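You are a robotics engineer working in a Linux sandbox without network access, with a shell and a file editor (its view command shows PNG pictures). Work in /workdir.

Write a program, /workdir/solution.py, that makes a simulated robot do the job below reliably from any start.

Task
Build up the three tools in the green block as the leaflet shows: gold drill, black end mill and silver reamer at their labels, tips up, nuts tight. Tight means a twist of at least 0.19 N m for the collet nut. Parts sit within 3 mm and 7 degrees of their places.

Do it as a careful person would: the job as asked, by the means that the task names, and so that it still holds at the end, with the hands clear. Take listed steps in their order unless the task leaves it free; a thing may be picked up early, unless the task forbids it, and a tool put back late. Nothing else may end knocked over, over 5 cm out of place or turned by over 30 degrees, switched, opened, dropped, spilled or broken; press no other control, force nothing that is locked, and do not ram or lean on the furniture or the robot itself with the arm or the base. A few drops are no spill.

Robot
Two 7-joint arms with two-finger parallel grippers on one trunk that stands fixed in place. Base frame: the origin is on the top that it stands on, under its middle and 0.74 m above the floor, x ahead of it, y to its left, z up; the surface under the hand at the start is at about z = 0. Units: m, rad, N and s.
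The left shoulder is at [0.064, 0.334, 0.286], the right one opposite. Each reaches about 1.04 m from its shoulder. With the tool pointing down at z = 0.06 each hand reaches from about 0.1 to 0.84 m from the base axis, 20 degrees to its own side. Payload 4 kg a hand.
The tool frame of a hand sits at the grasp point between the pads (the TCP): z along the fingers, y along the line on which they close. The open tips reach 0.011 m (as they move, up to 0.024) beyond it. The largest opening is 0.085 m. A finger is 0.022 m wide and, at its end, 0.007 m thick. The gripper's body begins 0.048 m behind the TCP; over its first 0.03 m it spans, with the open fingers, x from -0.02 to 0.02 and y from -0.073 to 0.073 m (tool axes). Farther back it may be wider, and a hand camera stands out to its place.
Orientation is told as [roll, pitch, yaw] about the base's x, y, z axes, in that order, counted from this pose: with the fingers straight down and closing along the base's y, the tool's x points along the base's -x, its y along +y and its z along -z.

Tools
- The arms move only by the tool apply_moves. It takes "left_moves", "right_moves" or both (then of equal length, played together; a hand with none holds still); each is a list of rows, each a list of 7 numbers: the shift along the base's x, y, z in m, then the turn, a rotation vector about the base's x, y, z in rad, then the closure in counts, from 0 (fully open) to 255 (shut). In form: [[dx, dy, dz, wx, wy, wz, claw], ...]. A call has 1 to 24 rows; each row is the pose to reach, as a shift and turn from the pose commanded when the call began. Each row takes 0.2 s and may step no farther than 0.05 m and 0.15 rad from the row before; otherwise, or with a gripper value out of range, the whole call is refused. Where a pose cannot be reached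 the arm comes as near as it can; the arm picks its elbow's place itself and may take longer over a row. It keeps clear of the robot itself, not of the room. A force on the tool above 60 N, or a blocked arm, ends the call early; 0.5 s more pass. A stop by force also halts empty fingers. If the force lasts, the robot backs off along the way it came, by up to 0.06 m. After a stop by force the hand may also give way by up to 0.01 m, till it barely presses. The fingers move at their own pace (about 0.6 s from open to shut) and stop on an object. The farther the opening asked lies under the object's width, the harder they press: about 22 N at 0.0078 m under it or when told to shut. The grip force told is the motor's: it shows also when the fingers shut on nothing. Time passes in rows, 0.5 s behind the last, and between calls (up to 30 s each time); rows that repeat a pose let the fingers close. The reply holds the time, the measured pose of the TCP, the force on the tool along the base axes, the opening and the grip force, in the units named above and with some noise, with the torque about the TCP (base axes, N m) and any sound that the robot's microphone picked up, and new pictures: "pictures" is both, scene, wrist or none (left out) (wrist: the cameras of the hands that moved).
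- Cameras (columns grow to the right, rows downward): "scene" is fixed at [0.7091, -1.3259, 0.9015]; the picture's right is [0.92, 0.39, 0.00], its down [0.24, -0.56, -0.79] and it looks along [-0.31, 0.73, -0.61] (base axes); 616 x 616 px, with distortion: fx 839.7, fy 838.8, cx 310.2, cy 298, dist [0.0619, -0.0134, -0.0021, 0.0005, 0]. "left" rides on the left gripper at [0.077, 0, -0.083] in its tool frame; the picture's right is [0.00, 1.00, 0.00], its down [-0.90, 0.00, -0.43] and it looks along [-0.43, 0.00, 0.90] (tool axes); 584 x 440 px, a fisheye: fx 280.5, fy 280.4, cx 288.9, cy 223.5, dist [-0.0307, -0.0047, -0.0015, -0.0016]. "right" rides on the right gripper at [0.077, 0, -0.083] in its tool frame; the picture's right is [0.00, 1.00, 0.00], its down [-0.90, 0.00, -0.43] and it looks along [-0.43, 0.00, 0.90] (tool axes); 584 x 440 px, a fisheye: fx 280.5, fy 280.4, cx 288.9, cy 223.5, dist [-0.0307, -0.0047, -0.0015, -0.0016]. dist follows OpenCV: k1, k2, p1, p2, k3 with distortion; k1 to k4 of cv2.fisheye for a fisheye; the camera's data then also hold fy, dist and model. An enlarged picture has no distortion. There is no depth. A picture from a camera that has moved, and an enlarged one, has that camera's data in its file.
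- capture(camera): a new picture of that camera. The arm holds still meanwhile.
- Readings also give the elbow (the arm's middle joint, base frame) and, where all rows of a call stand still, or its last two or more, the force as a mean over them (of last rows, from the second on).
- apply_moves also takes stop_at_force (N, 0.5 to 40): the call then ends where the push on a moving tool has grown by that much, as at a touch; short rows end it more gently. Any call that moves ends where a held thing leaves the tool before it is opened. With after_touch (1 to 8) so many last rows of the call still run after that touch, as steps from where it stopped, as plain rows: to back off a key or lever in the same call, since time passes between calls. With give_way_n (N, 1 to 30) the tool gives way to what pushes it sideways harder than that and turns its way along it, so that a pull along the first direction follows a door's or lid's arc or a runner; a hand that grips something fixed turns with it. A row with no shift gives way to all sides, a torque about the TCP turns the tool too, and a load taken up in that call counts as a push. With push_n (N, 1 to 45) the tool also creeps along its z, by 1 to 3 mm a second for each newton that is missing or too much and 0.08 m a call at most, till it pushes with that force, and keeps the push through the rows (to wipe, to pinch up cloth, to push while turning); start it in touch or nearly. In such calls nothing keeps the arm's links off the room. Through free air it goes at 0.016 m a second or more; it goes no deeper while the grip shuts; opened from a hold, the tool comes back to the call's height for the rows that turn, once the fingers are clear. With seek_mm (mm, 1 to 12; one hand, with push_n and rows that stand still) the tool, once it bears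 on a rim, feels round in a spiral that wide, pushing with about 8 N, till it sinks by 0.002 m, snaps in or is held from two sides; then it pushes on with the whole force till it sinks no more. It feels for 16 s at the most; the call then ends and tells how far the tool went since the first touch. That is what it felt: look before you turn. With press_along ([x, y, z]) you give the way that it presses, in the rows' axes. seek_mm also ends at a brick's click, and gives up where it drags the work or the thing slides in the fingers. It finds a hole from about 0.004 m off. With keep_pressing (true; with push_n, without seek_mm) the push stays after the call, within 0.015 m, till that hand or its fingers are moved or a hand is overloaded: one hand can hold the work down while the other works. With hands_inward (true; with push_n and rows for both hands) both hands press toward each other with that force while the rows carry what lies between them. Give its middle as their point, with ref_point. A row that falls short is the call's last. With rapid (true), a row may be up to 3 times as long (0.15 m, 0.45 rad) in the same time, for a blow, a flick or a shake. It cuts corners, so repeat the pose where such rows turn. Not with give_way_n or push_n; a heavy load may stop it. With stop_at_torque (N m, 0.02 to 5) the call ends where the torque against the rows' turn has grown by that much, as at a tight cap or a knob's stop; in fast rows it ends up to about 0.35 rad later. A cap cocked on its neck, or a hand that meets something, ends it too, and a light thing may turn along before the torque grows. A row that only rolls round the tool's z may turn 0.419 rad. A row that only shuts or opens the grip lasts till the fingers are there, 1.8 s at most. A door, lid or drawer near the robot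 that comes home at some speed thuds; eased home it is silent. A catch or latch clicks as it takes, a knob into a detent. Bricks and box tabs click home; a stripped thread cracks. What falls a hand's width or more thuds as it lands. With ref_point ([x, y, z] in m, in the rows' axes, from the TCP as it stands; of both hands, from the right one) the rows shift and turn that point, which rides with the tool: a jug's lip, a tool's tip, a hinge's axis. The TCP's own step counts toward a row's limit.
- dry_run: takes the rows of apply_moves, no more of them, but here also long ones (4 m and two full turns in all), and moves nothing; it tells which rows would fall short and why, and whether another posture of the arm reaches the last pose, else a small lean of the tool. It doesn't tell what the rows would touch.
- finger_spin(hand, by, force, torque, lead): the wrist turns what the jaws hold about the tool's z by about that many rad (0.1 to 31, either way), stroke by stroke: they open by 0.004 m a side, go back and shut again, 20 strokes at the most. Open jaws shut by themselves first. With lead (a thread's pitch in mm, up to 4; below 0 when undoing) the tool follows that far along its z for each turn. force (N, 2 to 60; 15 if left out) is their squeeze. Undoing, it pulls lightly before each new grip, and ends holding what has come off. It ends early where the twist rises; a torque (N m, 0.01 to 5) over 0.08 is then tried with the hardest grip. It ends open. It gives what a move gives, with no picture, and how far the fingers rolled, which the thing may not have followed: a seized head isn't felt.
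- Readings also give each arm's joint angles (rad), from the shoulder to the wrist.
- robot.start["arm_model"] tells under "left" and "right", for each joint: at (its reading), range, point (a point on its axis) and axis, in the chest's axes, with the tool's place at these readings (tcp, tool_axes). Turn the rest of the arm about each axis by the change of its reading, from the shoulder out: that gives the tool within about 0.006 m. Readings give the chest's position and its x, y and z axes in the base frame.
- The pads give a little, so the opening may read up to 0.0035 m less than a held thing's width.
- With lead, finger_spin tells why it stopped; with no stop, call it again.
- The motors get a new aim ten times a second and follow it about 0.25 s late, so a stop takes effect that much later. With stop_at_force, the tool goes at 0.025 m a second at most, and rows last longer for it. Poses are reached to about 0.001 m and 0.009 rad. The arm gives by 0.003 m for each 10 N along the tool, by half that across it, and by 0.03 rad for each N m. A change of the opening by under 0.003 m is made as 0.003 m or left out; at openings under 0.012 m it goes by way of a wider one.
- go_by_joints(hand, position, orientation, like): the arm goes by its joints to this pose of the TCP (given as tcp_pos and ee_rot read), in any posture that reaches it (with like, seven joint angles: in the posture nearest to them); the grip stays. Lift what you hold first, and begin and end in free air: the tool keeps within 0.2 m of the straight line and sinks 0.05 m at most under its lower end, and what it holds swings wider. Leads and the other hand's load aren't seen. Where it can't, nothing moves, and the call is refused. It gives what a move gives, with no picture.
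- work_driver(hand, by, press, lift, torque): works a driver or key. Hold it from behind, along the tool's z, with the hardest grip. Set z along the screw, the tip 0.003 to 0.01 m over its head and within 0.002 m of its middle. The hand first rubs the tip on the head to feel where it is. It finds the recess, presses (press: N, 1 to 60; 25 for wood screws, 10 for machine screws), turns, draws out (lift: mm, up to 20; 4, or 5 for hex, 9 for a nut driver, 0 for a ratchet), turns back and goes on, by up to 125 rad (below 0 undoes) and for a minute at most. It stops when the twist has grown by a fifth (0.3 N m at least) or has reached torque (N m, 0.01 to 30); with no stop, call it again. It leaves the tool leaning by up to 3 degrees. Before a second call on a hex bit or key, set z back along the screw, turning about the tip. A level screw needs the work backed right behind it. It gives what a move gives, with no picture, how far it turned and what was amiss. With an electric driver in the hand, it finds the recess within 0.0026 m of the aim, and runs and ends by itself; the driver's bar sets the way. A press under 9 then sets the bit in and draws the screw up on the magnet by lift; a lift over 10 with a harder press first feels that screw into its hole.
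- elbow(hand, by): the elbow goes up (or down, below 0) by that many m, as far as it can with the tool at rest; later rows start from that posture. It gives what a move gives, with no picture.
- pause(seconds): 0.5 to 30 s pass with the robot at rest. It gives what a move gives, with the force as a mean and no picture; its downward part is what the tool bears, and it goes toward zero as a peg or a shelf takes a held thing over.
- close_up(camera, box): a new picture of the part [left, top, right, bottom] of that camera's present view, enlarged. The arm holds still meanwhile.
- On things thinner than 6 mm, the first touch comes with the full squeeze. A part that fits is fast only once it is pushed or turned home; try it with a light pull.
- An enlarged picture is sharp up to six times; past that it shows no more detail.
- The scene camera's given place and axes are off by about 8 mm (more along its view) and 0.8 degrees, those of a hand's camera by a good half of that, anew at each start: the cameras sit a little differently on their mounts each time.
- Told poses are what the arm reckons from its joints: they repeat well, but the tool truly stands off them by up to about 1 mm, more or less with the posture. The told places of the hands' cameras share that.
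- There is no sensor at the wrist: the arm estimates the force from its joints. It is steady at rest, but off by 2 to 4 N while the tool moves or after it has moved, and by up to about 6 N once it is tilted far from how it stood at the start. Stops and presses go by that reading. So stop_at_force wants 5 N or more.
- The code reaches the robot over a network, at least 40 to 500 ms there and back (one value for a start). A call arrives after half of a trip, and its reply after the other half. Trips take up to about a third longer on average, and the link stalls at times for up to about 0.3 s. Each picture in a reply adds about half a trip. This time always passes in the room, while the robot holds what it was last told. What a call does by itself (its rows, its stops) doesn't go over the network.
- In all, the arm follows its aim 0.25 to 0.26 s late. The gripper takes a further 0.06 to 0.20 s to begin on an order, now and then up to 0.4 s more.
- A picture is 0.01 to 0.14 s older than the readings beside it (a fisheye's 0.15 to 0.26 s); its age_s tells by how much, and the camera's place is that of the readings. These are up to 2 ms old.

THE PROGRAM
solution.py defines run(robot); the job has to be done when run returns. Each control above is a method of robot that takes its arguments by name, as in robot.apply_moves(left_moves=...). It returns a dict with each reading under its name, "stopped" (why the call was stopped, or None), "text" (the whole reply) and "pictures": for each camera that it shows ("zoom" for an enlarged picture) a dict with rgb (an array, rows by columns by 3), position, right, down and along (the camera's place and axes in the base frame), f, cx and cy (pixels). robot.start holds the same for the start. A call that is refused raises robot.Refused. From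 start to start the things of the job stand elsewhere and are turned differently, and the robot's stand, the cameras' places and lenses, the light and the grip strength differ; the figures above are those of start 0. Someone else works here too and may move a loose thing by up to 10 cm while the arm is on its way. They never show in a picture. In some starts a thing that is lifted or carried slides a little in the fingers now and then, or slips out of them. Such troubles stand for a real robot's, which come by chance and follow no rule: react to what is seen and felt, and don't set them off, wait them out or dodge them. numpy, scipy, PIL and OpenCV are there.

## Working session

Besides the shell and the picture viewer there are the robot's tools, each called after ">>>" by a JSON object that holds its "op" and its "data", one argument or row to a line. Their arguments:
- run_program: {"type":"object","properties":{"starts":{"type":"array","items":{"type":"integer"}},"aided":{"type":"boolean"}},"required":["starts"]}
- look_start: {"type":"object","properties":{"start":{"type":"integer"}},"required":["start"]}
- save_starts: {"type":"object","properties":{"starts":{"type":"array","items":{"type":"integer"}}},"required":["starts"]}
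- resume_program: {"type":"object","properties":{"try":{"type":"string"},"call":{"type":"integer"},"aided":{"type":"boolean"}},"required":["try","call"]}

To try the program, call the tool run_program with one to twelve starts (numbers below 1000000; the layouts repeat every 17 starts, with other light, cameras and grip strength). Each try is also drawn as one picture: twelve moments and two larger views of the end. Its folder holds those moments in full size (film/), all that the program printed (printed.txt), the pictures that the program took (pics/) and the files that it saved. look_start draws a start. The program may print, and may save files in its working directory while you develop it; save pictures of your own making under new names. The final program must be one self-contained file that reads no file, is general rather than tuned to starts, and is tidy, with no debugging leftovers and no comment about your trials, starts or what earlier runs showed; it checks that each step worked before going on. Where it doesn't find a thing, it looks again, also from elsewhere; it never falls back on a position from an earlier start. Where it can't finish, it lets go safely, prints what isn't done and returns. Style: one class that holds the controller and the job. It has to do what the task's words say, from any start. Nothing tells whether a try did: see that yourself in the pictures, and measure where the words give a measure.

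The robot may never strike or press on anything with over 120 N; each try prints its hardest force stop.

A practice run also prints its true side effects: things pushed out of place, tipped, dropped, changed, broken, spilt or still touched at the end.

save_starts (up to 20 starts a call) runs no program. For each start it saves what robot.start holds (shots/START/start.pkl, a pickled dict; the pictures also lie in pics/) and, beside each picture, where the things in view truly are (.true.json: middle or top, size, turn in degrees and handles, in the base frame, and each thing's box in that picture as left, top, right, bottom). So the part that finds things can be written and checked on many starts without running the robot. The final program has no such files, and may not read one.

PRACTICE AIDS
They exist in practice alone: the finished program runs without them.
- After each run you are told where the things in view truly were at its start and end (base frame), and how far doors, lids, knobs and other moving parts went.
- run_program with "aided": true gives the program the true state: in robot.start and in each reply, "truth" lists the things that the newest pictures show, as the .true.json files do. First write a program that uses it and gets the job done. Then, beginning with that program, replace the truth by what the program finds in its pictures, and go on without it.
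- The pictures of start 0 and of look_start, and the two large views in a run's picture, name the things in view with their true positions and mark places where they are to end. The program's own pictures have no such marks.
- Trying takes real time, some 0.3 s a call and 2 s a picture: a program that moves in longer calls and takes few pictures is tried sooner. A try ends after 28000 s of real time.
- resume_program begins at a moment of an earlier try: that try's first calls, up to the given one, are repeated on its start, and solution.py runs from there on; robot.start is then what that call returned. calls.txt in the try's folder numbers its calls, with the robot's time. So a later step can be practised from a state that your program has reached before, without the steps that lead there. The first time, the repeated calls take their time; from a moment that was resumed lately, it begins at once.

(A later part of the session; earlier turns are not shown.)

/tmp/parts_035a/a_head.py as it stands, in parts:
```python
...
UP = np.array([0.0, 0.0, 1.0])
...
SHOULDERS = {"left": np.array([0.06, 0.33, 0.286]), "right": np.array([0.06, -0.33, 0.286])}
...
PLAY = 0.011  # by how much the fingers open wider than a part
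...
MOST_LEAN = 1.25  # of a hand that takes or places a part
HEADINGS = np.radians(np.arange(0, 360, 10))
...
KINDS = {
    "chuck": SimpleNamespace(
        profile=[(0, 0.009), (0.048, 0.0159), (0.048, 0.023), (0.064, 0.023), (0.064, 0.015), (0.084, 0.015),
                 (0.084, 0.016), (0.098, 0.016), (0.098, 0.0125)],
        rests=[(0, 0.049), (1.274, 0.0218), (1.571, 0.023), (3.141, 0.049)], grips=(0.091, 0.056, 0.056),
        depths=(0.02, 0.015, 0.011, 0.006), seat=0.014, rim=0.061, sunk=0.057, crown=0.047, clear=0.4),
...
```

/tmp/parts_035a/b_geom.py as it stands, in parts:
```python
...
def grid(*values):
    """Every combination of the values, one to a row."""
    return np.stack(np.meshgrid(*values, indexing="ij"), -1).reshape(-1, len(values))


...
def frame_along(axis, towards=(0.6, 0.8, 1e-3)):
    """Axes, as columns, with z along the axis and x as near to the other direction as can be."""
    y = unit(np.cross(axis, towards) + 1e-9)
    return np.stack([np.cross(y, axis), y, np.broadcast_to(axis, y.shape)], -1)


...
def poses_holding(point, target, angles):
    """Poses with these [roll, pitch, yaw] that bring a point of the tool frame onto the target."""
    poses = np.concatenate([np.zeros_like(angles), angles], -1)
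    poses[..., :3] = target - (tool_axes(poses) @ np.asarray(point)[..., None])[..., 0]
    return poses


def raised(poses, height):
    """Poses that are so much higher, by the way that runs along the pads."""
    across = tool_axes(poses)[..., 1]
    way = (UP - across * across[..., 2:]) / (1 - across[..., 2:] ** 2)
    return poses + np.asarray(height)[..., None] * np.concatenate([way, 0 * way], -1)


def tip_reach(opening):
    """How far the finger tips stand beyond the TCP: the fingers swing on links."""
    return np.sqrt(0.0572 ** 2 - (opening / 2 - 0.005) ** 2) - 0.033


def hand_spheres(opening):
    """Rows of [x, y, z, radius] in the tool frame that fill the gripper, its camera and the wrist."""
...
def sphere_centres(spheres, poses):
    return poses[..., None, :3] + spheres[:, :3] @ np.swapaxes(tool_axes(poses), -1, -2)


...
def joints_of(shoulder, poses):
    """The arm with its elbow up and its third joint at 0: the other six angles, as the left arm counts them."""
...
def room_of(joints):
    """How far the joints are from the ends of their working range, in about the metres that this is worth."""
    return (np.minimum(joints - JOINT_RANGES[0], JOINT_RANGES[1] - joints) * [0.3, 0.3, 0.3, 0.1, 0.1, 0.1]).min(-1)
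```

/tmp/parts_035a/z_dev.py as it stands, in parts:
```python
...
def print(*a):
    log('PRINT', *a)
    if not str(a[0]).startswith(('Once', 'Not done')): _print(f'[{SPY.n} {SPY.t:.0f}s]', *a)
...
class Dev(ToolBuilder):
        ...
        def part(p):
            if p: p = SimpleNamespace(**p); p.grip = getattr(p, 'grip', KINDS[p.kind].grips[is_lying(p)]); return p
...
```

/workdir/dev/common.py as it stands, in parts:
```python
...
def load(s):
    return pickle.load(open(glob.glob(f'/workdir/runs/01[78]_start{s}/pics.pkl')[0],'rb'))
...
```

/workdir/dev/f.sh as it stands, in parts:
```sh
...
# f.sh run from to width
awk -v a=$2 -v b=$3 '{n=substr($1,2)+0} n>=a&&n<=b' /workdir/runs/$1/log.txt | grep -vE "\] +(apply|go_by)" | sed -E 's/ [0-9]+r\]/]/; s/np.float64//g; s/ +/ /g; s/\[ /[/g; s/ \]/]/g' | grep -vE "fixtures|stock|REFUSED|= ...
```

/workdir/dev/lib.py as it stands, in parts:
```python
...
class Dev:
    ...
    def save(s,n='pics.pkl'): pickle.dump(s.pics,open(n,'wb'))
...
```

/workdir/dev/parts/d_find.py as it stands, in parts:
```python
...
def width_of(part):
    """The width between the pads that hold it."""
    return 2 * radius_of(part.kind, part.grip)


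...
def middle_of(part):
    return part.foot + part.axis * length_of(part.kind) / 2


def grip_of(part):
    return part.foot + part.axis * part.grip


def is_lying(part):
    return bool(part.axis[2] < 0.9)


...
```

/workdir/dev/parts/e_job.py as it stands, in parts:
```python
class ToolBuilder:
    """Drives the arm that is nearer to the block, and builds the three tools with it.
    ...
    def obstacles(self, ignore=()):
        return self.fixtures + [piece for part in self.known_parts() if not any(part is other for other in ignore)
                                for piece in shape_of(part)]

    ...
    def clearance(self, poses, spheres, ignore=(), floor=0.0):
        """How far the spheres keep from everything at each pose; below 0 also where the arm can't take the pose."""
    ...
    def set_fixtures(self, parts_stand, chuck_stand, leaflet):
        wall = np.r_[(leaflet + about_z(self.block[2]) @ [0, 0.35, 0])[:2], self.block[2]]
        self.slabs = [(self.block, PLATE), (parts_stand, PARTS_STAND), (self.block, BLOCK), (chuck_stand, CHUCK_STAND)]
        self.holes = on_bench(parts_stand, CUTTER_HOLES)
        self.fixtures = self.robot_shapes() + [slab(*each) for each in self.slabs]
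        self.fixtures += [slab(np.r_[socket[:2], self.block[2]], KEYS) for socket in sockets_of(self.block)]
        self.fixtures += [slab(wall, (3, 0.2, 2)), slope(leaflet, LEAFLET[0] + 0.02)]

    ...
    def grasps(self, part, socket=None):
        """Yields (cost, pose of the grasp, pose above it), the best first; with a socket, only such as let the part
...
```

```bash
cd /workdir; ls runs/035_start309/o_* | tail -5; ls runs/035_start313/o_* | tail -22; ls runs/035_start315/o_* | tail -8; ls runs/035_start313/state_* | tail -22;  ls runs/035_start315/state_* | tail -22
```

```text
runs/035_start309/o_0597_insp.jpg
runs/035_start309/o_0600_insp.jpg
runs/035_start309/o_0602_insp.jpg
runs/035_start309/o_0604_insp.jpg
runs/035_start309/o_0608_insp.jpg
runs/035_start313/o_0732_insp.jpg
runs/035_start313/o_0736_hover.jpg
runs/035_start313/o_0737_hover.jpg
runs/035_start313/o_0759_insp.jpg
runs/035_start313/o_0761_insp.jpg
runs/035_start313/o_0765_insp.jpg
runs/035_start313/o_0770_none.jpg
runs/035_start313/o_0776_insp.jpg
runs/035_start313/o_0781_hover.jpg
runs/035_start313/o_0783_hover.jpg
runs/035_start313/o_0805_insp.jpg
runs/035_start313/o_0807_insp.jpg
runs/035_start313/o_0811_insp.jpg
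runs/035_start313/o_0817_none.jpg
runs/035_start313/o_0824_insp.jpg
runs/035_start313/o_0829_hover.jpg
runs/035_start313/o_0830_hover.jpg
runs/035_start313/o_0851_insp.jpg
runs/035_start313/o_0853_insp.jpg
runs/035_start313/o_0857_insp.jpg
runs/035_start313/o_0862_none.jpg
runs/035_start313/o_0868_insp.jpg
runs/035_start315/o_0707_insp.jpg
runs/035_start315/o_0711_hover.jpg
runs/035_start315/o_0712_hover.jpg
runs/035_start315/o_0734_insp.jpg
runs/035_start315/o_0736_insp.jpg
runs/035_start315/o_0738_insp.jpg
runs/035_start315/o_0740_insp.jpg
runs/035_start315/o_0744_insp.jpg
runs/035_start313/state_0322.pkl
runs/035_start313/state_0365.pkl
runs/035_start313/state_0386.pkl
runs/035_start313/state_0398.pkl
runs/035_start313/state_0450.pkl
runs/035_start313/state_0468.pkl
runs/035_start313/state_0478.pkl
runs/035_start313/state_0512.pkl
runs/035_start313/state_0539.pkl
runs/035_start313/state_0577.pkl
runs/035_start313/state_0580.pkl
runs/035_start313/state_0620.pkl
runs/035_start313/state_0629.pkl
runs/035_start313/state_0669.pkl
runs/035_start313/state_0676.pkl
runs/035_start313/state_0725.pkl
runs/035_start313/state_0732.pkl
runs/035_start313/state_0769.pkl
runs/035_start313/state_0778.pkl
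runs/035_start313/state_0817.pkl
runs/035_start313/state_0825.pkl
runs/035_start313/state_0861.pkl
runs/035_start315/state_0347.pkl
runs/035_start315/state_0366.pkl
runs/035_start315/state_0377.pkl
runs/035_start315/state_0408.pkl
runs/035_start315/state_0411.pkl
runs/035_start315/state_0442.pkl
runs/035_start315/state_0449.pkl
runs/035_start315/state_0480.pkl
runs/035_start315/state_0484.pkl
runs/035_start315/state_0514.pkl
runs/035_start315/state_0522.pkl
runs/035_start315/state_0554.pkl
runs/035_start315/state_0561.pkl
runs/035_start315/state_0591.pkl
runs/035_start315/state_0595.pkl
runs/035_start315/state_0627.pkl
runs/035_start315/state_0635.pkl
runs/035_start315/state_0669.pkl
runs/035_start315/state_0676.pkl
runs/035_start315/state_0707.pkl
runs/035_start315/state_0714.pkl
runs/035_start315/state_0744.pkl
```

```bash
cd /workdir; cat dev/common.py mont.py; python3 mont.py 2>&1 | head -3; python3 -c "
from PIL import Image
fs=['runs/035_start309/o_0608_insp.jpg','runs/035_start309/film/08_809s.png','runs/035_start313/o_0676_insp.jpg','runs/035_start313/film/11_1806s.png']
import glob
fs[3]=sorted(glob.glob('runs/035_start313/film/*'))[-3]
ims=[Image.open(f).convert('RGB').resize((700,700)) for f in fs]
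m=Image.new('RGB',(1400,1400))
for i,im in enumerate(ims): m.paste(im,(700*(i%2),700*(i//2)))
m.save('/tmp/a.png')"
```

```text
import sys,pickle,time,glob,os; sys.path.insert(0,'/workdir')
from mont import mont
for f in sorted(glob.glob('/workdir/dev/parts/[a-e]_*.py')): exec(compile(open(f).read(),f,'exec'))
np.set_printoptions(precision=4,suppress=True,linewidth=170)
def load(s):
    return pickle.load(open(glob.glob(f'/workdir/runs/01[78]_start{s}/pics.pkl')[0],'rb'))
def view_of(P,mount=np.zeros(6)):
    hand=()
    if 'pose' in P:
        sp=hand_spheres(P.get('width',0.0853)); hand=np.c_[P['pose'][:3]+sp[:,:3]@tool_axes(P['pose']).T,sp[:,3]]
    v=make_view(P,mount,hand); v.tag=P.get('tag'); return v
def truths(Ps):
    T={}
    for P in Ps:
        for t in P.get('truth') or []: T[(t['name'],*np.round(t['centre'],2))]=t
    return list(T.values())
STARTS=[1,2,3,4,5,6,7,9,10,12,13,16]
NAME={'collet chuck':'chuck','collet':'collet','collet nut':'nut','twist drill':'drill','end mill':'mill','reamer':'reamer'}
def draw(v,parts,im=None):
    im=v.rgb.copy() if im is None else im
    for p in parts:
        sight=unit(v.eye-p.foot-p.axis*length_of(p.kind)*.7); st=int(round(np.degrees(np.arccos(sight@p.axis))/4))
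        X=contours(p.kind,p.hidden,64)[st][0]@frame_along(p.axis,sight).T+p.foot
        for k,u in enumerate(project(v,X)): cv2.circle(im,(int(u[0]*16),int(u[1]*16)),20,(255,0,0) if k<64 else (0,255,255),-1,cv2.LINE_AA,4)
    return im
def loadv(f):
    P=pickle.load(open(f,'rb')); P['rgb']=cv2.imdecode(P['rgb'],cv2.IMREAD_UNCHANGED); v=view_of(P,P['mount']); v.P=P; return v
import sys
from PIL import Image
def mont(files,out,cols=3,size=None):
    ims=[Image.open(f).convert('RGB') if isinstance(f,str) else Image.fromarray(f) for f in files]
    if size: ims=[i.resize((size,int(i.height*size/i.width)),Image.LANCZOS) for i in ims]
    w=max(i.width for i in ims);h=max(i.height for i in ims)
    rows=(len(ims)+cols-1)//cols
    m=Image.new('RGB',(w*cols,h*rows))
    for k,i in enumerate(ims): m.paste(i,(k%cols*w,k//cols*h))
    m.save(out)
if __name__=='__main__':
    mont(sys.argv[4:],sys.argv[1],int(sys.argv[2]),int(sys.argv[3]) or None)
Traceback (most recent call last):
  File "/workdir/mont.py", line 12, in <module>
    mont(sys.argv[4:],sys.argv[1],int(sys.argv[2]),int(sys.argv[3]) or None)
```

View /tmp/a.png

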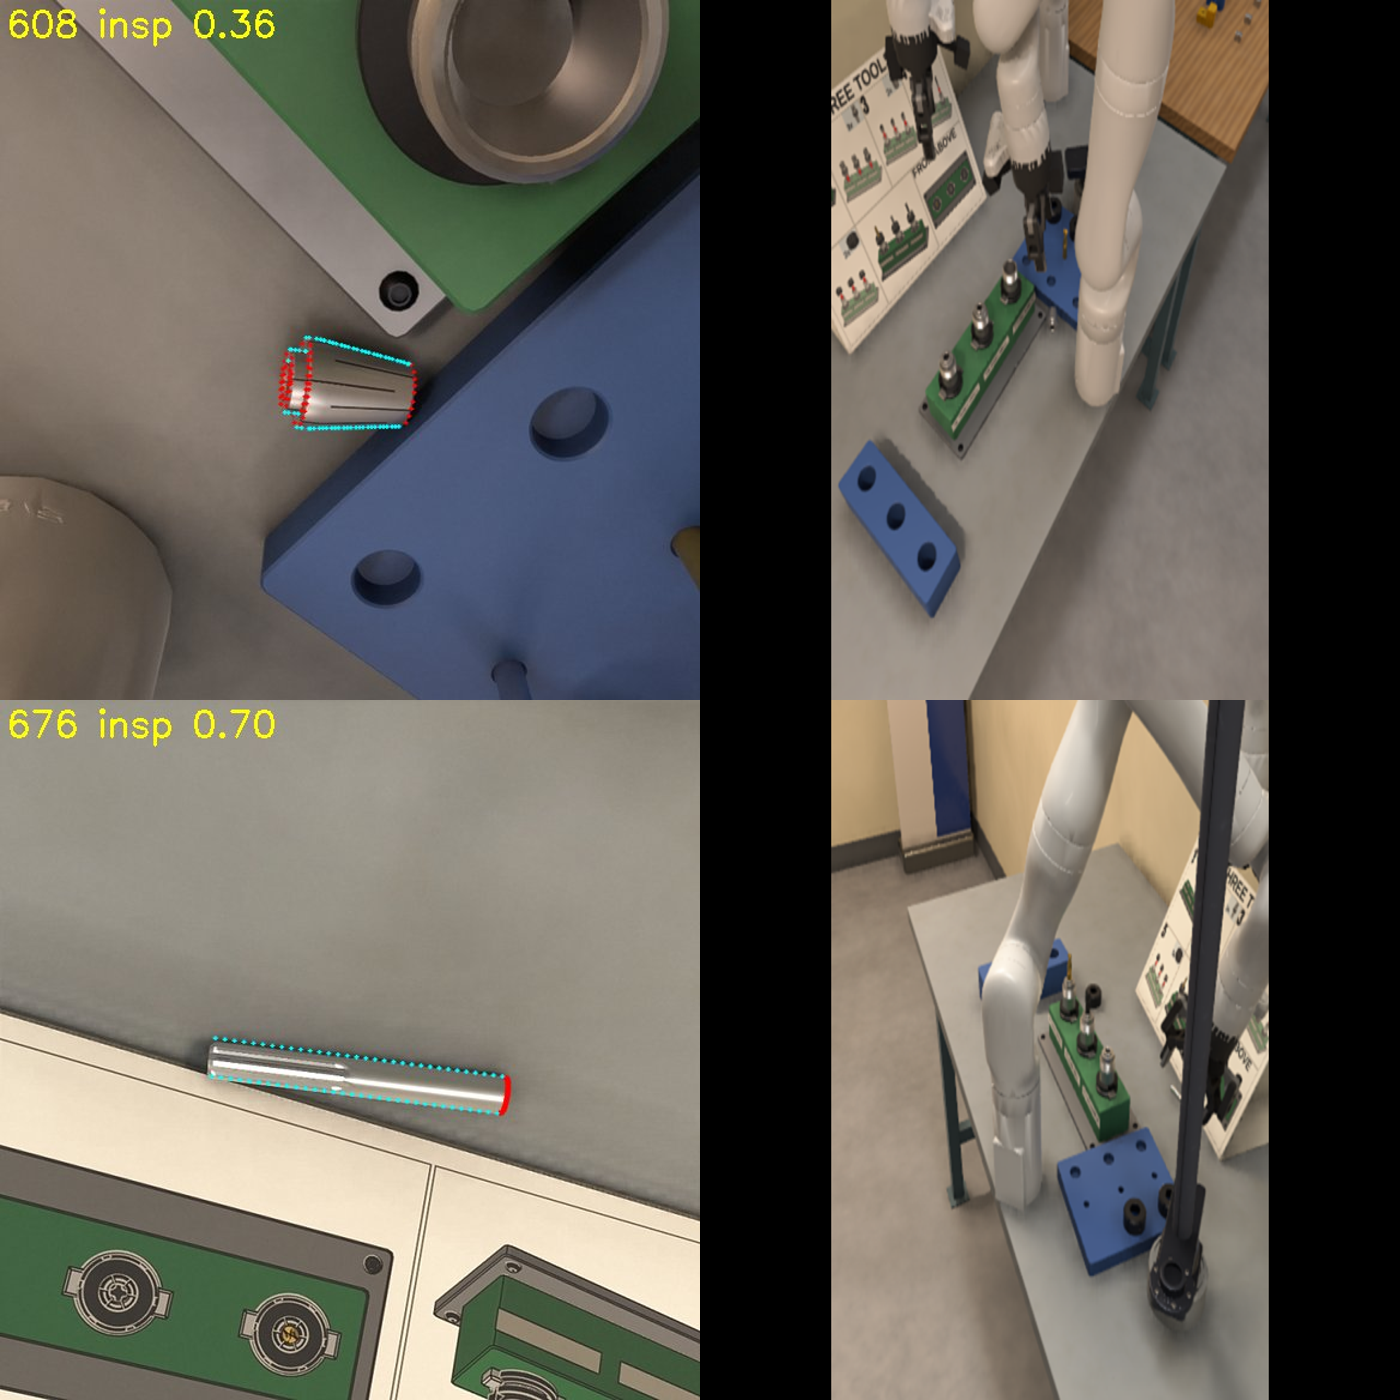

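```bash
cd /workdir/dev; cat > u1.py <<'EOF'
from common import *
import common
def job(run,n):
    S=pickle.load(open(f'../runs/{run}/state_{n:04d}.pkl','rb'))
    class R: start=S['readings']; Refused=KeyError
    J=ToolBuilder(R); J.hand=S['hand']; J.shoulder=SHOULDERS[J.hand]; J.block=S['block']; J.set_fixtures(*S['places']); J.strewn=S['strewn']; J.places=S['places']
    J.sockets=[SimpleNamespace(**dict(s,stack=[SimpleNamespace(**p) for p in s['stack']])) for s in S['sockets']]
    J.loose=[SimpleNamespace(**p) for p in S['loose']]; J.opening=S['opening']
    return J
def diag(J,part):
    kind, spheres = KINDS[part.kind], hand_spheres(width_of(part) + PLAY)
    choices = grid(kind.depths, HEADINGS - np.pi, HEADINGS)
    turns = frame_along(part.axis, UP if is_lying(part) else (1, 0, 0))
    turns = turns @ Rotation.from_euler("yz", choices[:, 1:]).as_matrix()
    depth, lean, _ = choices.T
    overlap = depth * np.abs(np.sin(lean)) + 0.011 * np.abs(np.cos(lean))
    usable = (turns[:, 2, 2] > np.cos(MOST_LEAN)) & (np.abs(turns[:, 2, 1]) < 0.6) & (overlap > 0.003)
    (depth, lean, _), turns = choices[usable].T, turns[usable]
    points = np.outer(tip_reach(width_of(part)) - depth, UP)
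    poses = poses_holding(points, grip_of(part), Rotation.from_matrix(turns).as_euler("xyz"))
    pts=sphere_centres(spheres,poses)
    g=np.min([pts[...,2]]+[d(pts) for d in J.obstacles([part])],axis=0)-spheres[:,3]
    gap=g.min(1); q=joints_of(J.shoulder,poses); room=room_of(q)
    print(part.kind,middle_of(part),part.axis,'r',np.linalg.norm((middle_of(part)-J.shoulder)[:2]).round(3),'usable',len(poses),'free',(gap>.001).sum(),'free&room',((gap>.001)&(room>0)).sum(),'full',(J.clearance(poses,spheres,[part])>.001).sum(),'grasps',len(list(J.grasps(part))))
    idx=np.flatnonzero(gap>.0005); idx=idx[np.argsort(-room[idx])][:6]
    for i in idx:
        up=joints_of(J.shoulder,raised(poses[i],np.array([.035,.07,.138])))
        print('   depth',depth[i],'lean',np.degrees(lean[i]).round(),'side',turns[i,2,1].round(2),'gap',(gap[i]*1e3).round(1),'room',room[i].round(3),q[i].round(2),'up',room_of(up).round(3),'clr',J.clearance(raised(poses[i],np.array([0,.035,.07,.138])),spheres,[part]).round(3))
if __name__=='__main__':
  for run,n,k in [('035_start315',442,'drill'),('035_start315',514,'drill'),('035_start315',554,'drill'),('035_start315',669,'drill'),('035_start309',608,'collet'),('035_start313',620,'reamer'),('035_start313',861,'reamer')]:
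    J=job(run,n); p=[p for p in J.loose if p.kind==k and is_lying(p)][0]; diag(J,p)
EOF
python3 u1.py
```

```text
drill [ 0.1364 -0.2952  0.005 ] [ 0.3196  0.9475 -0.0002] r 0.084 usable 716 free 0 free&room 0 full 0 grasps 0
drill [ 0.1874 -0.3352  0.005 ] [ 0.6118  0.791  -0.0002] r 0.127 usable 716 free 2 free&room 0 full 0 grasps 0
   depth 0.0035 lean 90.0 side 0.0 gap 1.8 room -0.124 [-0.07  0.6   2.86 -3.14  0.32  2.29] up [-0.088 -0.066 -0.016] clr [-0.124 -0.088 -0.066 -0.016]
   depth 0.0035 lean -90.0 side -0.0 gap 1.8 room -0.124 [-0.07  0.6   2.86 -3.14  0.32 -0.85] up [-0.088 -0.066 -0.016] clr [-0.124 -0.088 -0.066 -0.016]
drill [ 0.2322 -0.3882  0.005 ] [ 0.8289  0.5595 -0.0002] r 0.182 usable 716 free 9 free&room 0 full 0 grasps 0
   depth -0.0015 lean -60.0 side -0.0 gap 1.4 room -0.017 [-0.14  0.71  2.26 -0.35  0.68  3.02] up [-0.012 -0.007  0.001] clr [-0.017 -0.012 -0.007  0.06 ]
   depth -0.006 lean -140.0 side -0.0 gap 1.0 room -0.043 [ 1.72  1.08  2.65  1.45  0.61 -0.81] up [-0.051 -0.053 -0.039] clr [-0.043 -0.051 -0.053 -0.039]
   depth -0.006 lean 140.0 side 0.0 gap 1.0 room -0.043 [1.72 1.08 2.65 1.45 0.61 2.33] up [-0.051 -0.053 -0.039] clr [-0.043 -0.051 -0.053 -0.039]
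   depth -0.004 lean -130.0 side -0.0 gap 1.6 room -0.078 [ 1.53  0.97  2.77  1.85  0.61 -1.01] up [-0.079 -0.073 -0.043] clr [-0.078 -0.079 -0.073 -0.043]
   depth -0.004 lean 130.0 side 0.0 gap 1.6 room -0.078 [1.53 0.97 2.77 1.85 0.61 2.13] up [-0.079 -0.073 -0.043] clr [-0.078 -0.079 -0.073 -0.043]
   depth -0.0015 lean 120.0 side 0.0 gap 1.4 room -0.102 [1.24 0.86 2.85 2.21 0.64 2.09] up [-0.095 -0.08  -0.039] clr [-0.102 -0.095 -0.08  -0.039]
drill [ 0.2282 -0.4015  0.005 ] [ 0.9666  0.2564 -0.0002] r 0.183 usable 716 free 9 free&room 0 full 0 grasps 0
   depth -0.0015 lean -60.0 side -0.0 gap 1.4 room -0.018 [ 0.07  0.72  2.19 -0.24  0.74  3.03] up [-0.015 -0.012 -0.007] clr [-0.018 -0.015 -0.012 -0.007]
   depth -0.006 lean -140.0 side -0.0 gap 1.0 room -0.089 [ 2.03  1.27  2.81  1.94  0.67 -1.39] up [-0.1   -0.103 -0.083] clr [-0.089 -0.1   -0.103 -0.083]
   depth -0.006 lean 140.0 side 0.0 gap 1.0 room -0.089 [2.03 1.27 2.81 1.94 0.67 1.75] up [-0.1   -0.103 -0.083] clr [-0.089 -0.1   -0.103 -0.083]
   depth 0.0035 lean -90.0 side -0.0 gap 1.8 room -0.124 [ 0.35  0.53  2.66 -3.14  0.05 -0.61] up [-0.034 -0.019  0.021] clr [-0.124 -0.034 -0.019  0.055]
   depth 0.0035 lean 90.0 side 0.0 gap 1.8 room -0.124 [ 0.35  0.53  2.66 -3.14  0.05  2.53] up [-0.034 -0.019  0.021] clr [-0.124 -0.034 -0.019  0.089]
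   depth -0.004 lean 130.0 side 0.0 gap 1.6 room -0.133 [1.77 1.26 2.95 2.32 0.91 1.59] up [-0.135 -0.123 -0.079] clr [-0.133 -0.135 -0.123 -0.079]
collet [0.139  0.2238 0.0111] [0.1866 0.9737 0.1304] r 0.132 usable 574 free 5 free&room 0 full 0 grasps 0
   depth 0.002 lean -70.0 side 0.17 gap 1.5 room -0.093 [ 0.23  0.6   2.82 -2.04  0.25 -2.73] up [-0.072 -0.048  0.004] clr [-0.093 -0.072 -0.048  0.033]
   depth 0.002 lean 70.0 side -0.17 gap 1.5 room -0.093 [ 0.23  0.6   2.82 -2.04  0.25  0.41] up [-0.072 -0.048  0.004] clr [-0.093 -0.072 -0.048  0.033]
   depth 0.002 lean 60.0 side -0.17 gap 2.9 room -0.093 [-0.13  0.71  2.82 -1.88  0.34  0.64] up [-0.076 -0.055 -0.006] clr [-0.093 -0.076 -0.055 -0.006]
   depth 0.002 lean -60.0 side 0.17 gap 2.9 room -0.093 [-0.13  0.71  2.82 -1.88  0.34 -2.51] up [-0.076 -0.055 -0.006] clr [-0.093 -0.076 -0.055 -0.006]
   depth 0.002 lean -80.0 side -0.0 gap 4.0 room -0.128 [ 0.77  0.6   2.94 -3.05  0.42 -2.23] up [-0.103 -0.077 -0.021] clr [-0.128 -0.103 -0.077 -0.021]
   depth 0.005 lean -80.0 side -0.0 gap 1.0 room -0.13 [ 0.77  0.63  2.94 -3.06  0.46 -2.23] up [-0.106 -0.079 -0.024] clr [-0.13  -0.106 -0.079 -0.024]
reamer [0.3293 0.0513 0.005 ] [-0.5903 -0.8072 -0.0002] r 0.388 usable 716 free 0 free&room 0 full 0 grasps 0
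reamer [0.3674 0.1109 0.005 ] [-0.5016 -0.8651  0.0002] r 0.377 usable 716 free 6 free&room 5 full 5 grasps 3
   depth -0.006 lean -140.0 side -0.0 gap 1.0 room 0.087 [ 0.02  0.96  1.91 -0.9   1.02 -0.28] up [0.085 0.08  0.068] clr [0.001 0.03  0.047 0.044]
   depth -0.004 lean -130.0 side -0.0 gap 1.6 room 0.071 [ 0.11  0.85  1.99 -0.89  0.86 -0.37] up [0.076 0.083 0.08 ] clr [0.002 0.03  0.047 0.022]
   depth -0.0015 lean -120.0 side -0.0 gap 1.4 room 0.055 [ 0.23  0.76  2.05 -0.84  0.7  -0.52] up [0.061 0.069 0.085] clr [0.001 0.029 0.042 0.001]
   depth -0.0015 lean 120.0 side 0.0 gap 1.4 room 0.023 [ 0.23  0.76  2.05 -0.84  0.7   2.62] up [0.033 0.042 0.058] clr [ 0.001  0.029  0.006 -0.031]
   depth -0.004 lean 130.0 side 0.0 gap 1.6 room 0.008 [ 0.11  0.85  1.99 -0.89  0.86  2.77] up [0.016 0.024 0.039] clr [ 0.002  0.03   0.034 -0.01 ]
   depth -0.006 lean 140.0 side 0.0 gap 1.0 room -0.001 [ 0.02  0.96  1.91 -0.9   1.02  2.86] up [0.005 0.012 0.025] clr [-0.001  0.03   0.047  0.014]
```

```bash
cd /workdir; awk '{n=substr($1,2)+0} n>=519&&n<=546' runs/035_start313/log.txt | sed -E 's/np.float64//g; s/ +/ /g' | cut -c1-230; python3 - <<'EOF'
import pickle
S=pickle.load(open('shots/3/start.pkl','rb'))
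for j in S['arm_model']['left']['joints'] if 'joints' in S['arm_model']['left'] else S['arm_model']['left']: print(j)
EOF
ls runs/035_start313/o_05[234]*
```

```text
[519 1021s 1533r] inspect ['chuck', 'collet'] [0.0199 0.2629 0.012 ] -> reamer mid [0.0422 0.2706 0.005 ] tilt 90.0 score 0.63 ERR [ 1.2 -0.4 0. ] true tilt 90 yaw 107.0 [('reamer', 0.72), ('reamer', 0.64), ('reamer', 0.64)]
[519 1021s 1533r] stock [('nut', array([0.101, 0.037, 0.024])), ('nut', array([0.053, 0.091, 0.024])), ('nut', array([0.504, 0.321, 0. ])), ('reamer', array([0.08 , 0.282, 0.005]))] MB 242
[519 1021s 1533r] ===== 512 install [(0.095, 'reamer')]
[519 1021s 1533r] take reamer mid [0.0422 0.2706 0.005 ] tilt 90.0 score 0.63 ERR [ 1.2 -0.4 0. ] true tilt 90 yaw 107.0 socket 0.095
[520 1024s 1536r] apply 2 [0.0529 0.2243 0.1666] [ 0.002 -0.351 1.829] F [-0.9 -1.1 1.5] Tz -0.08 w 0.0216 0.0 q [ 1.67 0.04 0.22 2.45 -0.07 1. -0.1 ] 
[521 1026s 1537r] go_by 0 off 0.5 dq 0.06 [0.0234 0.2443 0.1523] [-0.044 -0.613 1.088] F [ 1.2 -1. 1.5] Tz 0.11 w 0.0216 0.1 q [ 2.02 0.32 -0.06 2.36 0.05 1.08 -0.05] 
[522 1028s 1539r] go_by 0 off 0.4 dq 0.06 [0.0045 0.2588 0.1385] [ 0.004 -0.876 0.298] F [ 1.9 0.9 -0.3] Tz 0.02 w 0.0216 0.1 q [ 2.63 0.58 -0.06 2.28 0.16 1.16 0.02] 
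[525 1030s 1542r] apply 3 [0.0029 0.2582 0.1385] [ 0.002 -0.868 0.3 ] F [ 2.4 1.9 -1. ] Tz -0.18 w 0.0216 0.1 q [ 2.63 0.57 -0.06 2.28 0.16 1.16 0.02] 
[525 1030s 1542r] hover reamer mid [0.0401 0.2697 0.005 ] tilt 90.0 score 0.67 ERR [-0.9 -1.3 0. ] true tilt 90 yaw 107.0
[526 1035s 1546r] apply 20 {'stop_at_force': 9} [0.0024 0.2578 0.024 ] [-0.011 -0.871 0.31 ] F [0.4 1.3 0.4] Tz -0.12 w 0.0216 0.0 q [ 2.66 0.93 -0.03 2.27 0.2 0.81 -0.06] 
[527 1036s 1548r] apply 2 [0.0027 0.2578 0.0243] [-0.012 -0.871 0.31 ] F [0.8 0.6 1. ] Tz -0.13 w 0.0096 43.1 q [ 2.66 0.93 -0.03 2.27 0.2 0.81 -0.06] 
[528 1039s 1552r] apply 11 [0.0022 0.2582 0.1594] [-0.007 -0.876 0.303] F [ 0.9 0.3 -3.2] Tz -0.36 w 0.0099 42.7 q [ 2.63 0.52 -0.06 2.26 0.15 1.24 0.02] 
[528 1039s 1552r] taken [ 0.0027 0.2578 0.0243 -0.012 -0.871 0.31 ] held [-0.0363 0. 0.073 ] [ 0.6442 -0. -0.7648]
[529 1043s 1559r] go_by 0 off 0.7 dq 0.03 [0.0133 0.1916 0.187 ] [ 0.166 -0.41 0.569] F [ 0.4 1.8 -0.1] Tz 0.02 w 0.0099 42.5 q [ 2. 0.16 -0.03 2.26 0.07 1.17 0.46] 
[530 1045s 1562r] go_by 0 off 0.4 dq 0.03 [0.0991 0.14 0.245 ] [0. 0. 0.892] F [-0.7 0.9 -0.5] Tz -0.05 w 0.0099 43.1 q [ 1.34 -0.21 -0.02 2.25 -0. 1.1 0.9 ] 
[531 1048s 1568r] go_by 0 off 0.7 dq 0.06 [0.1514 0.1846 0.2193] [0.244 0.267 1.106] F [ 0. -0.2 0.3] Tz -0.22 w 0.0099 42.8 q [ 0.57 -0.06 0.06 2.3 -0.29 1.15 1.72] 
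[532 1052s 1572r] go_by 0 off 0.2 dq 0.06 [0.2346 0.221 0.2251] [0.002 0.698 1.307] F [-0.3 -1.1 0.2] Tz -0.12 w 0.0099 43.3 q [-0.3 0.1 0.06 2.35 -0.6 1.22 2.56] 
[534 1053s 1574r] apply 3 [0.2344 0.221 0.225 ] [-0.005 0.703 1.311] F [-0.6 -1.2 0.3] Tz 0.04 w 0.0099 42.5 q [-0.31 0.09 0.06 2.36 -0.6 1.21 2.57] 
[535 1053s 1575r] dead reamer mid [0.2296 0.2022 0.1859] tilt 0.3 score 0.67 ERR [ 3.6 13.2 -1.1] true tilt 26 yaw 138.0
[536 1058s 1583r] apply 24 {'stop_at_force': 7} [0.2344 0.2203 0.1657] [0.002 0.7 1.306] F [ 1.9 -1.6 2.7] Tz -0.34 w 0.0099 42.6 q [-0.36 0.28 -0.01 2.45 -0.68 0.98 2.74] 
[536 1058s 1583r] lowered [0.2292 0.2017 0.0865] False
[537 1060s 1585r] apply 2 [0.2342 0.2208 0.1656] [-0.002 0.7 1.306] F [1. 0. 2.2] Tz -0.36 w 0.0216 0.1 q [-0.37 0.28 -0.01 2.45 -0.68 0.98 2.74] 
[538 1062s 1588r] apply 6 [0.2337 0.2216 0.2252] [-0.002 0.7 1.306] F [ 1.3 0.7 -1.2] Tz -0.27 w 0.0216 0.1 q [-0.37 0.1 -0. 2.36 -0.59 1.21 2.56] 
[540 1064s 1592r] go_by 0 off 0.4 dq 0.08 [0.1684 0.2572 0.1968] [0.209 0.167 0.786] F [-0.4 -2.1 1.8] Tz -0.16 w 0.0216 0.0 q [ 0.33 -0.06 -0.07 2.37 -0.09 1.1 2.02] 
[541 1067s 1595r] go_by 0 off 0.5 dq 0.03 [0.2265 0.2017 0.2319] [ 0.002 -0.349 0.258] F [1.1 2.3 0.5] Tz -0.31 w 0.0216 0.0 q [ 1.15 -0.22 -0.02 2.38 0.42 0.98 1.48] 
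[542 1067s 1596r] sight reamer mid [0.2305 0.2023 0.127 ] tilt 1.3 score 0.43 ERR [-65.5 -66.7 4. ] true tilt 0 yaw -84.0 foot 0.087 axis off [-0.5 0.9 0. ] views [(0.08), (0.61)]
[544 1072s 1602r] go_by 0 off 0.5 dq 0.08 [0.2225 0.2144 0.2303] [-0.002 -0.173 2.093] F [-0.2 0.2 0. ] Tz -0.12 w 0.0216 0.0 q [ 0.79 -0.04 0.08 2.18 0.07 1.16 0.31] 
[545 1072s 1604r] sight reamer mid [0.23 0.2017 0.1275] tilt 0.5 score 0.24 ERR [-66. -67.3 4.5] true tilt 0 yaw -84.0 foot 0.0875 axis off [-0.5 0.9 0. ] views [(0.6), (0.43)]
[545 1072s 1604r] PRINT Once more: the reamer does not show in its place.
[546 1073s 1605r] apply 2 [0.2223 0.2146 0.2308] [-0.002 -0.173 2.093] F [-0.3 0.1 0.2] Tz 0.01 w 0.0276 0.0 q [ 0.79 -0.04 0.08 2.18 0.07 1.16 0.31] 
[546 1073s 1605r] ===== 539 take_stock []
at
range
point
axis
slides
tcp
tool_axes
runs/035_start313/o_0525_hover.jpg
runs/035_start313/o_0535_held.jpg
runs/035_start313/o_0542_sight0.jpg
runs/035_start313/o_0542_sight1.jpg
runs/035_start313/o_0545_sight0.jpg
runs/035_start313/o_0545_sight1.jpg
```

```bash
cd /workdir; python3 mont.py /tmp/a.png 2 600 runs/035_start313/o_0525_hover.jpg runs/035_start313/o_0535_held.jpg; python3 - <<'EOF'
import pickle
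S=pickle.load(open('shots/3/start.pkl','rb'))
print(S['arm_model']['left']['range'])
EOF
grep -h "dead" runs/03[45]_*/log.txt | grep -E "drill|mill|reamer" | sed -E 's/.*dead //' | awk '{ if ($(NF-2)+0 > 2) print }'; grep -hE "taken.*held" runs/03[2-5]_*/log.txt | grep -E " 0\.0[0-2][0-9]* +-?[0-9.]+ +-?[0-9.]+ +-?[0-9.]+ *\] held" | head -0
```

```text
[[-3.05433, 3.05433], [-2.19911, 2.19911], [-3.05433, 3.05433], [0.03491, 2.53073], [-3.05433, 3.05433], [-2.04204, 2.04204], [-3.05433, 3.05433]]
mill mid [ 0.4715 -0.3948  0.1394] tilt 90.0 score 0.86 ERR [-0.5  1.2  0.4] true tilt 90 yaw -150.0
drill mid [ 0.1915 -0.238   0.1839] tilt 0.3 score 0.69 ERR [ 1.5 -1.  -1.1] true tilt 3 yaw 111.0
drill mid [ 0.1937 -0.2384  0.1835] tilt 0.3 score 0.69 ERR [ 1.7 -1.4 -1.5] true tilt 4 yaw 111.0
drill mid [ 0.1922 -0.235   0.1834] tilt 0.1 score 0.69 ERR [ 2.2 -1.  -1.6] true tilt 5 yaw 111.0
drill mid [ 0.191  -0.2388  0.1845] tilt 0.3 score 0.69 ERR [ 3.  -1.8 -1.5] true tilt 6 yaw 111.0
drill mid [ 0.1944 -0.237   0.1837] tilt 0.3 score 0.69 ERR [ 3.4 -2.  -1.3] true tilt 7 yaw 111.0
drill mid [ 0.1896 -0.2359  0.1836] tilt 0.4 score 0.69 ERR [ 2.6 -1.9 -1.4] true tilt 8 yaw 111.0
drill mid [ 0.4866 -0.4005  0.1395] tilt 90.1 score 0.57 ERR [-0.4  1.5 -0.5] true tilt 90 yaw -30.0
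drill mid [ 0.1953 -0.2339  0.1833] tilt 0.2 score 0.72 ERR [-1.7  1.1  0.3] true tilt 3 yaw 78.0
drill mid [ 0.1928 -0.2354  0.1832] tilt 0.3 score 0.72 ERR [-2.2  1.6  0.2] true tilt 4 yaw 78.0
drill mid [ 0.1952 -0.2359  0.1837] tilt 0.1 score 0.72 ERR [-2.8  1.1 -0.3] true tilt 6 yaw 78.0
drill mid [ 0.1942 -0.2331  0.1845] tilt 0.1 score 0.72 ERR [-2.8  1.9 -0.5] true tilt 7 yaw 78.0
drill mid [ 0.1937 -0.2362  0.184 ] tilt 0.1 score 0.72 ERR [-4.3  2.8 -1. ] true tilt 9 yaw 78.0
drill mid [ 0.1956 -0.2344  0.1834] tilt 0.1 score 0.72 ERR [-4.4  3.6 -0.6] true tilt 11 yaw 78.0
reamer mid [ 0.3295 -0.3724  0.186 ] tilt 0.1 score 0.58 ERR [ 0.5 -1.4  1. ] true tilt 3 yaw 51.0
reamer mid [ 0.3287 -0.3717  0.1862] tilt 0.4 score 0.58 ERR [-0.3 -1.7  0.2] true tilt 4 yaw 51.0
reamer mid [ 0.3294 -0.3732  0.1862] tilt 0.1 score 0.58 ERR [ 0.4 -1.2  0.2] true tilt 3 yaw 51.0
reamer mid [0.2296 0.2022 0.1859] tilt 0.3 score 0.67 ERR [ 3.6 13.2 -1.1] true tilt 26 yaw 138.0
mill mid [ 0.5536 -0.3748  0.1397] tilt 90.0 score 0.91 ERR [-0.4  0.2 -0.3] true tilt 90 yaw -180.0
```

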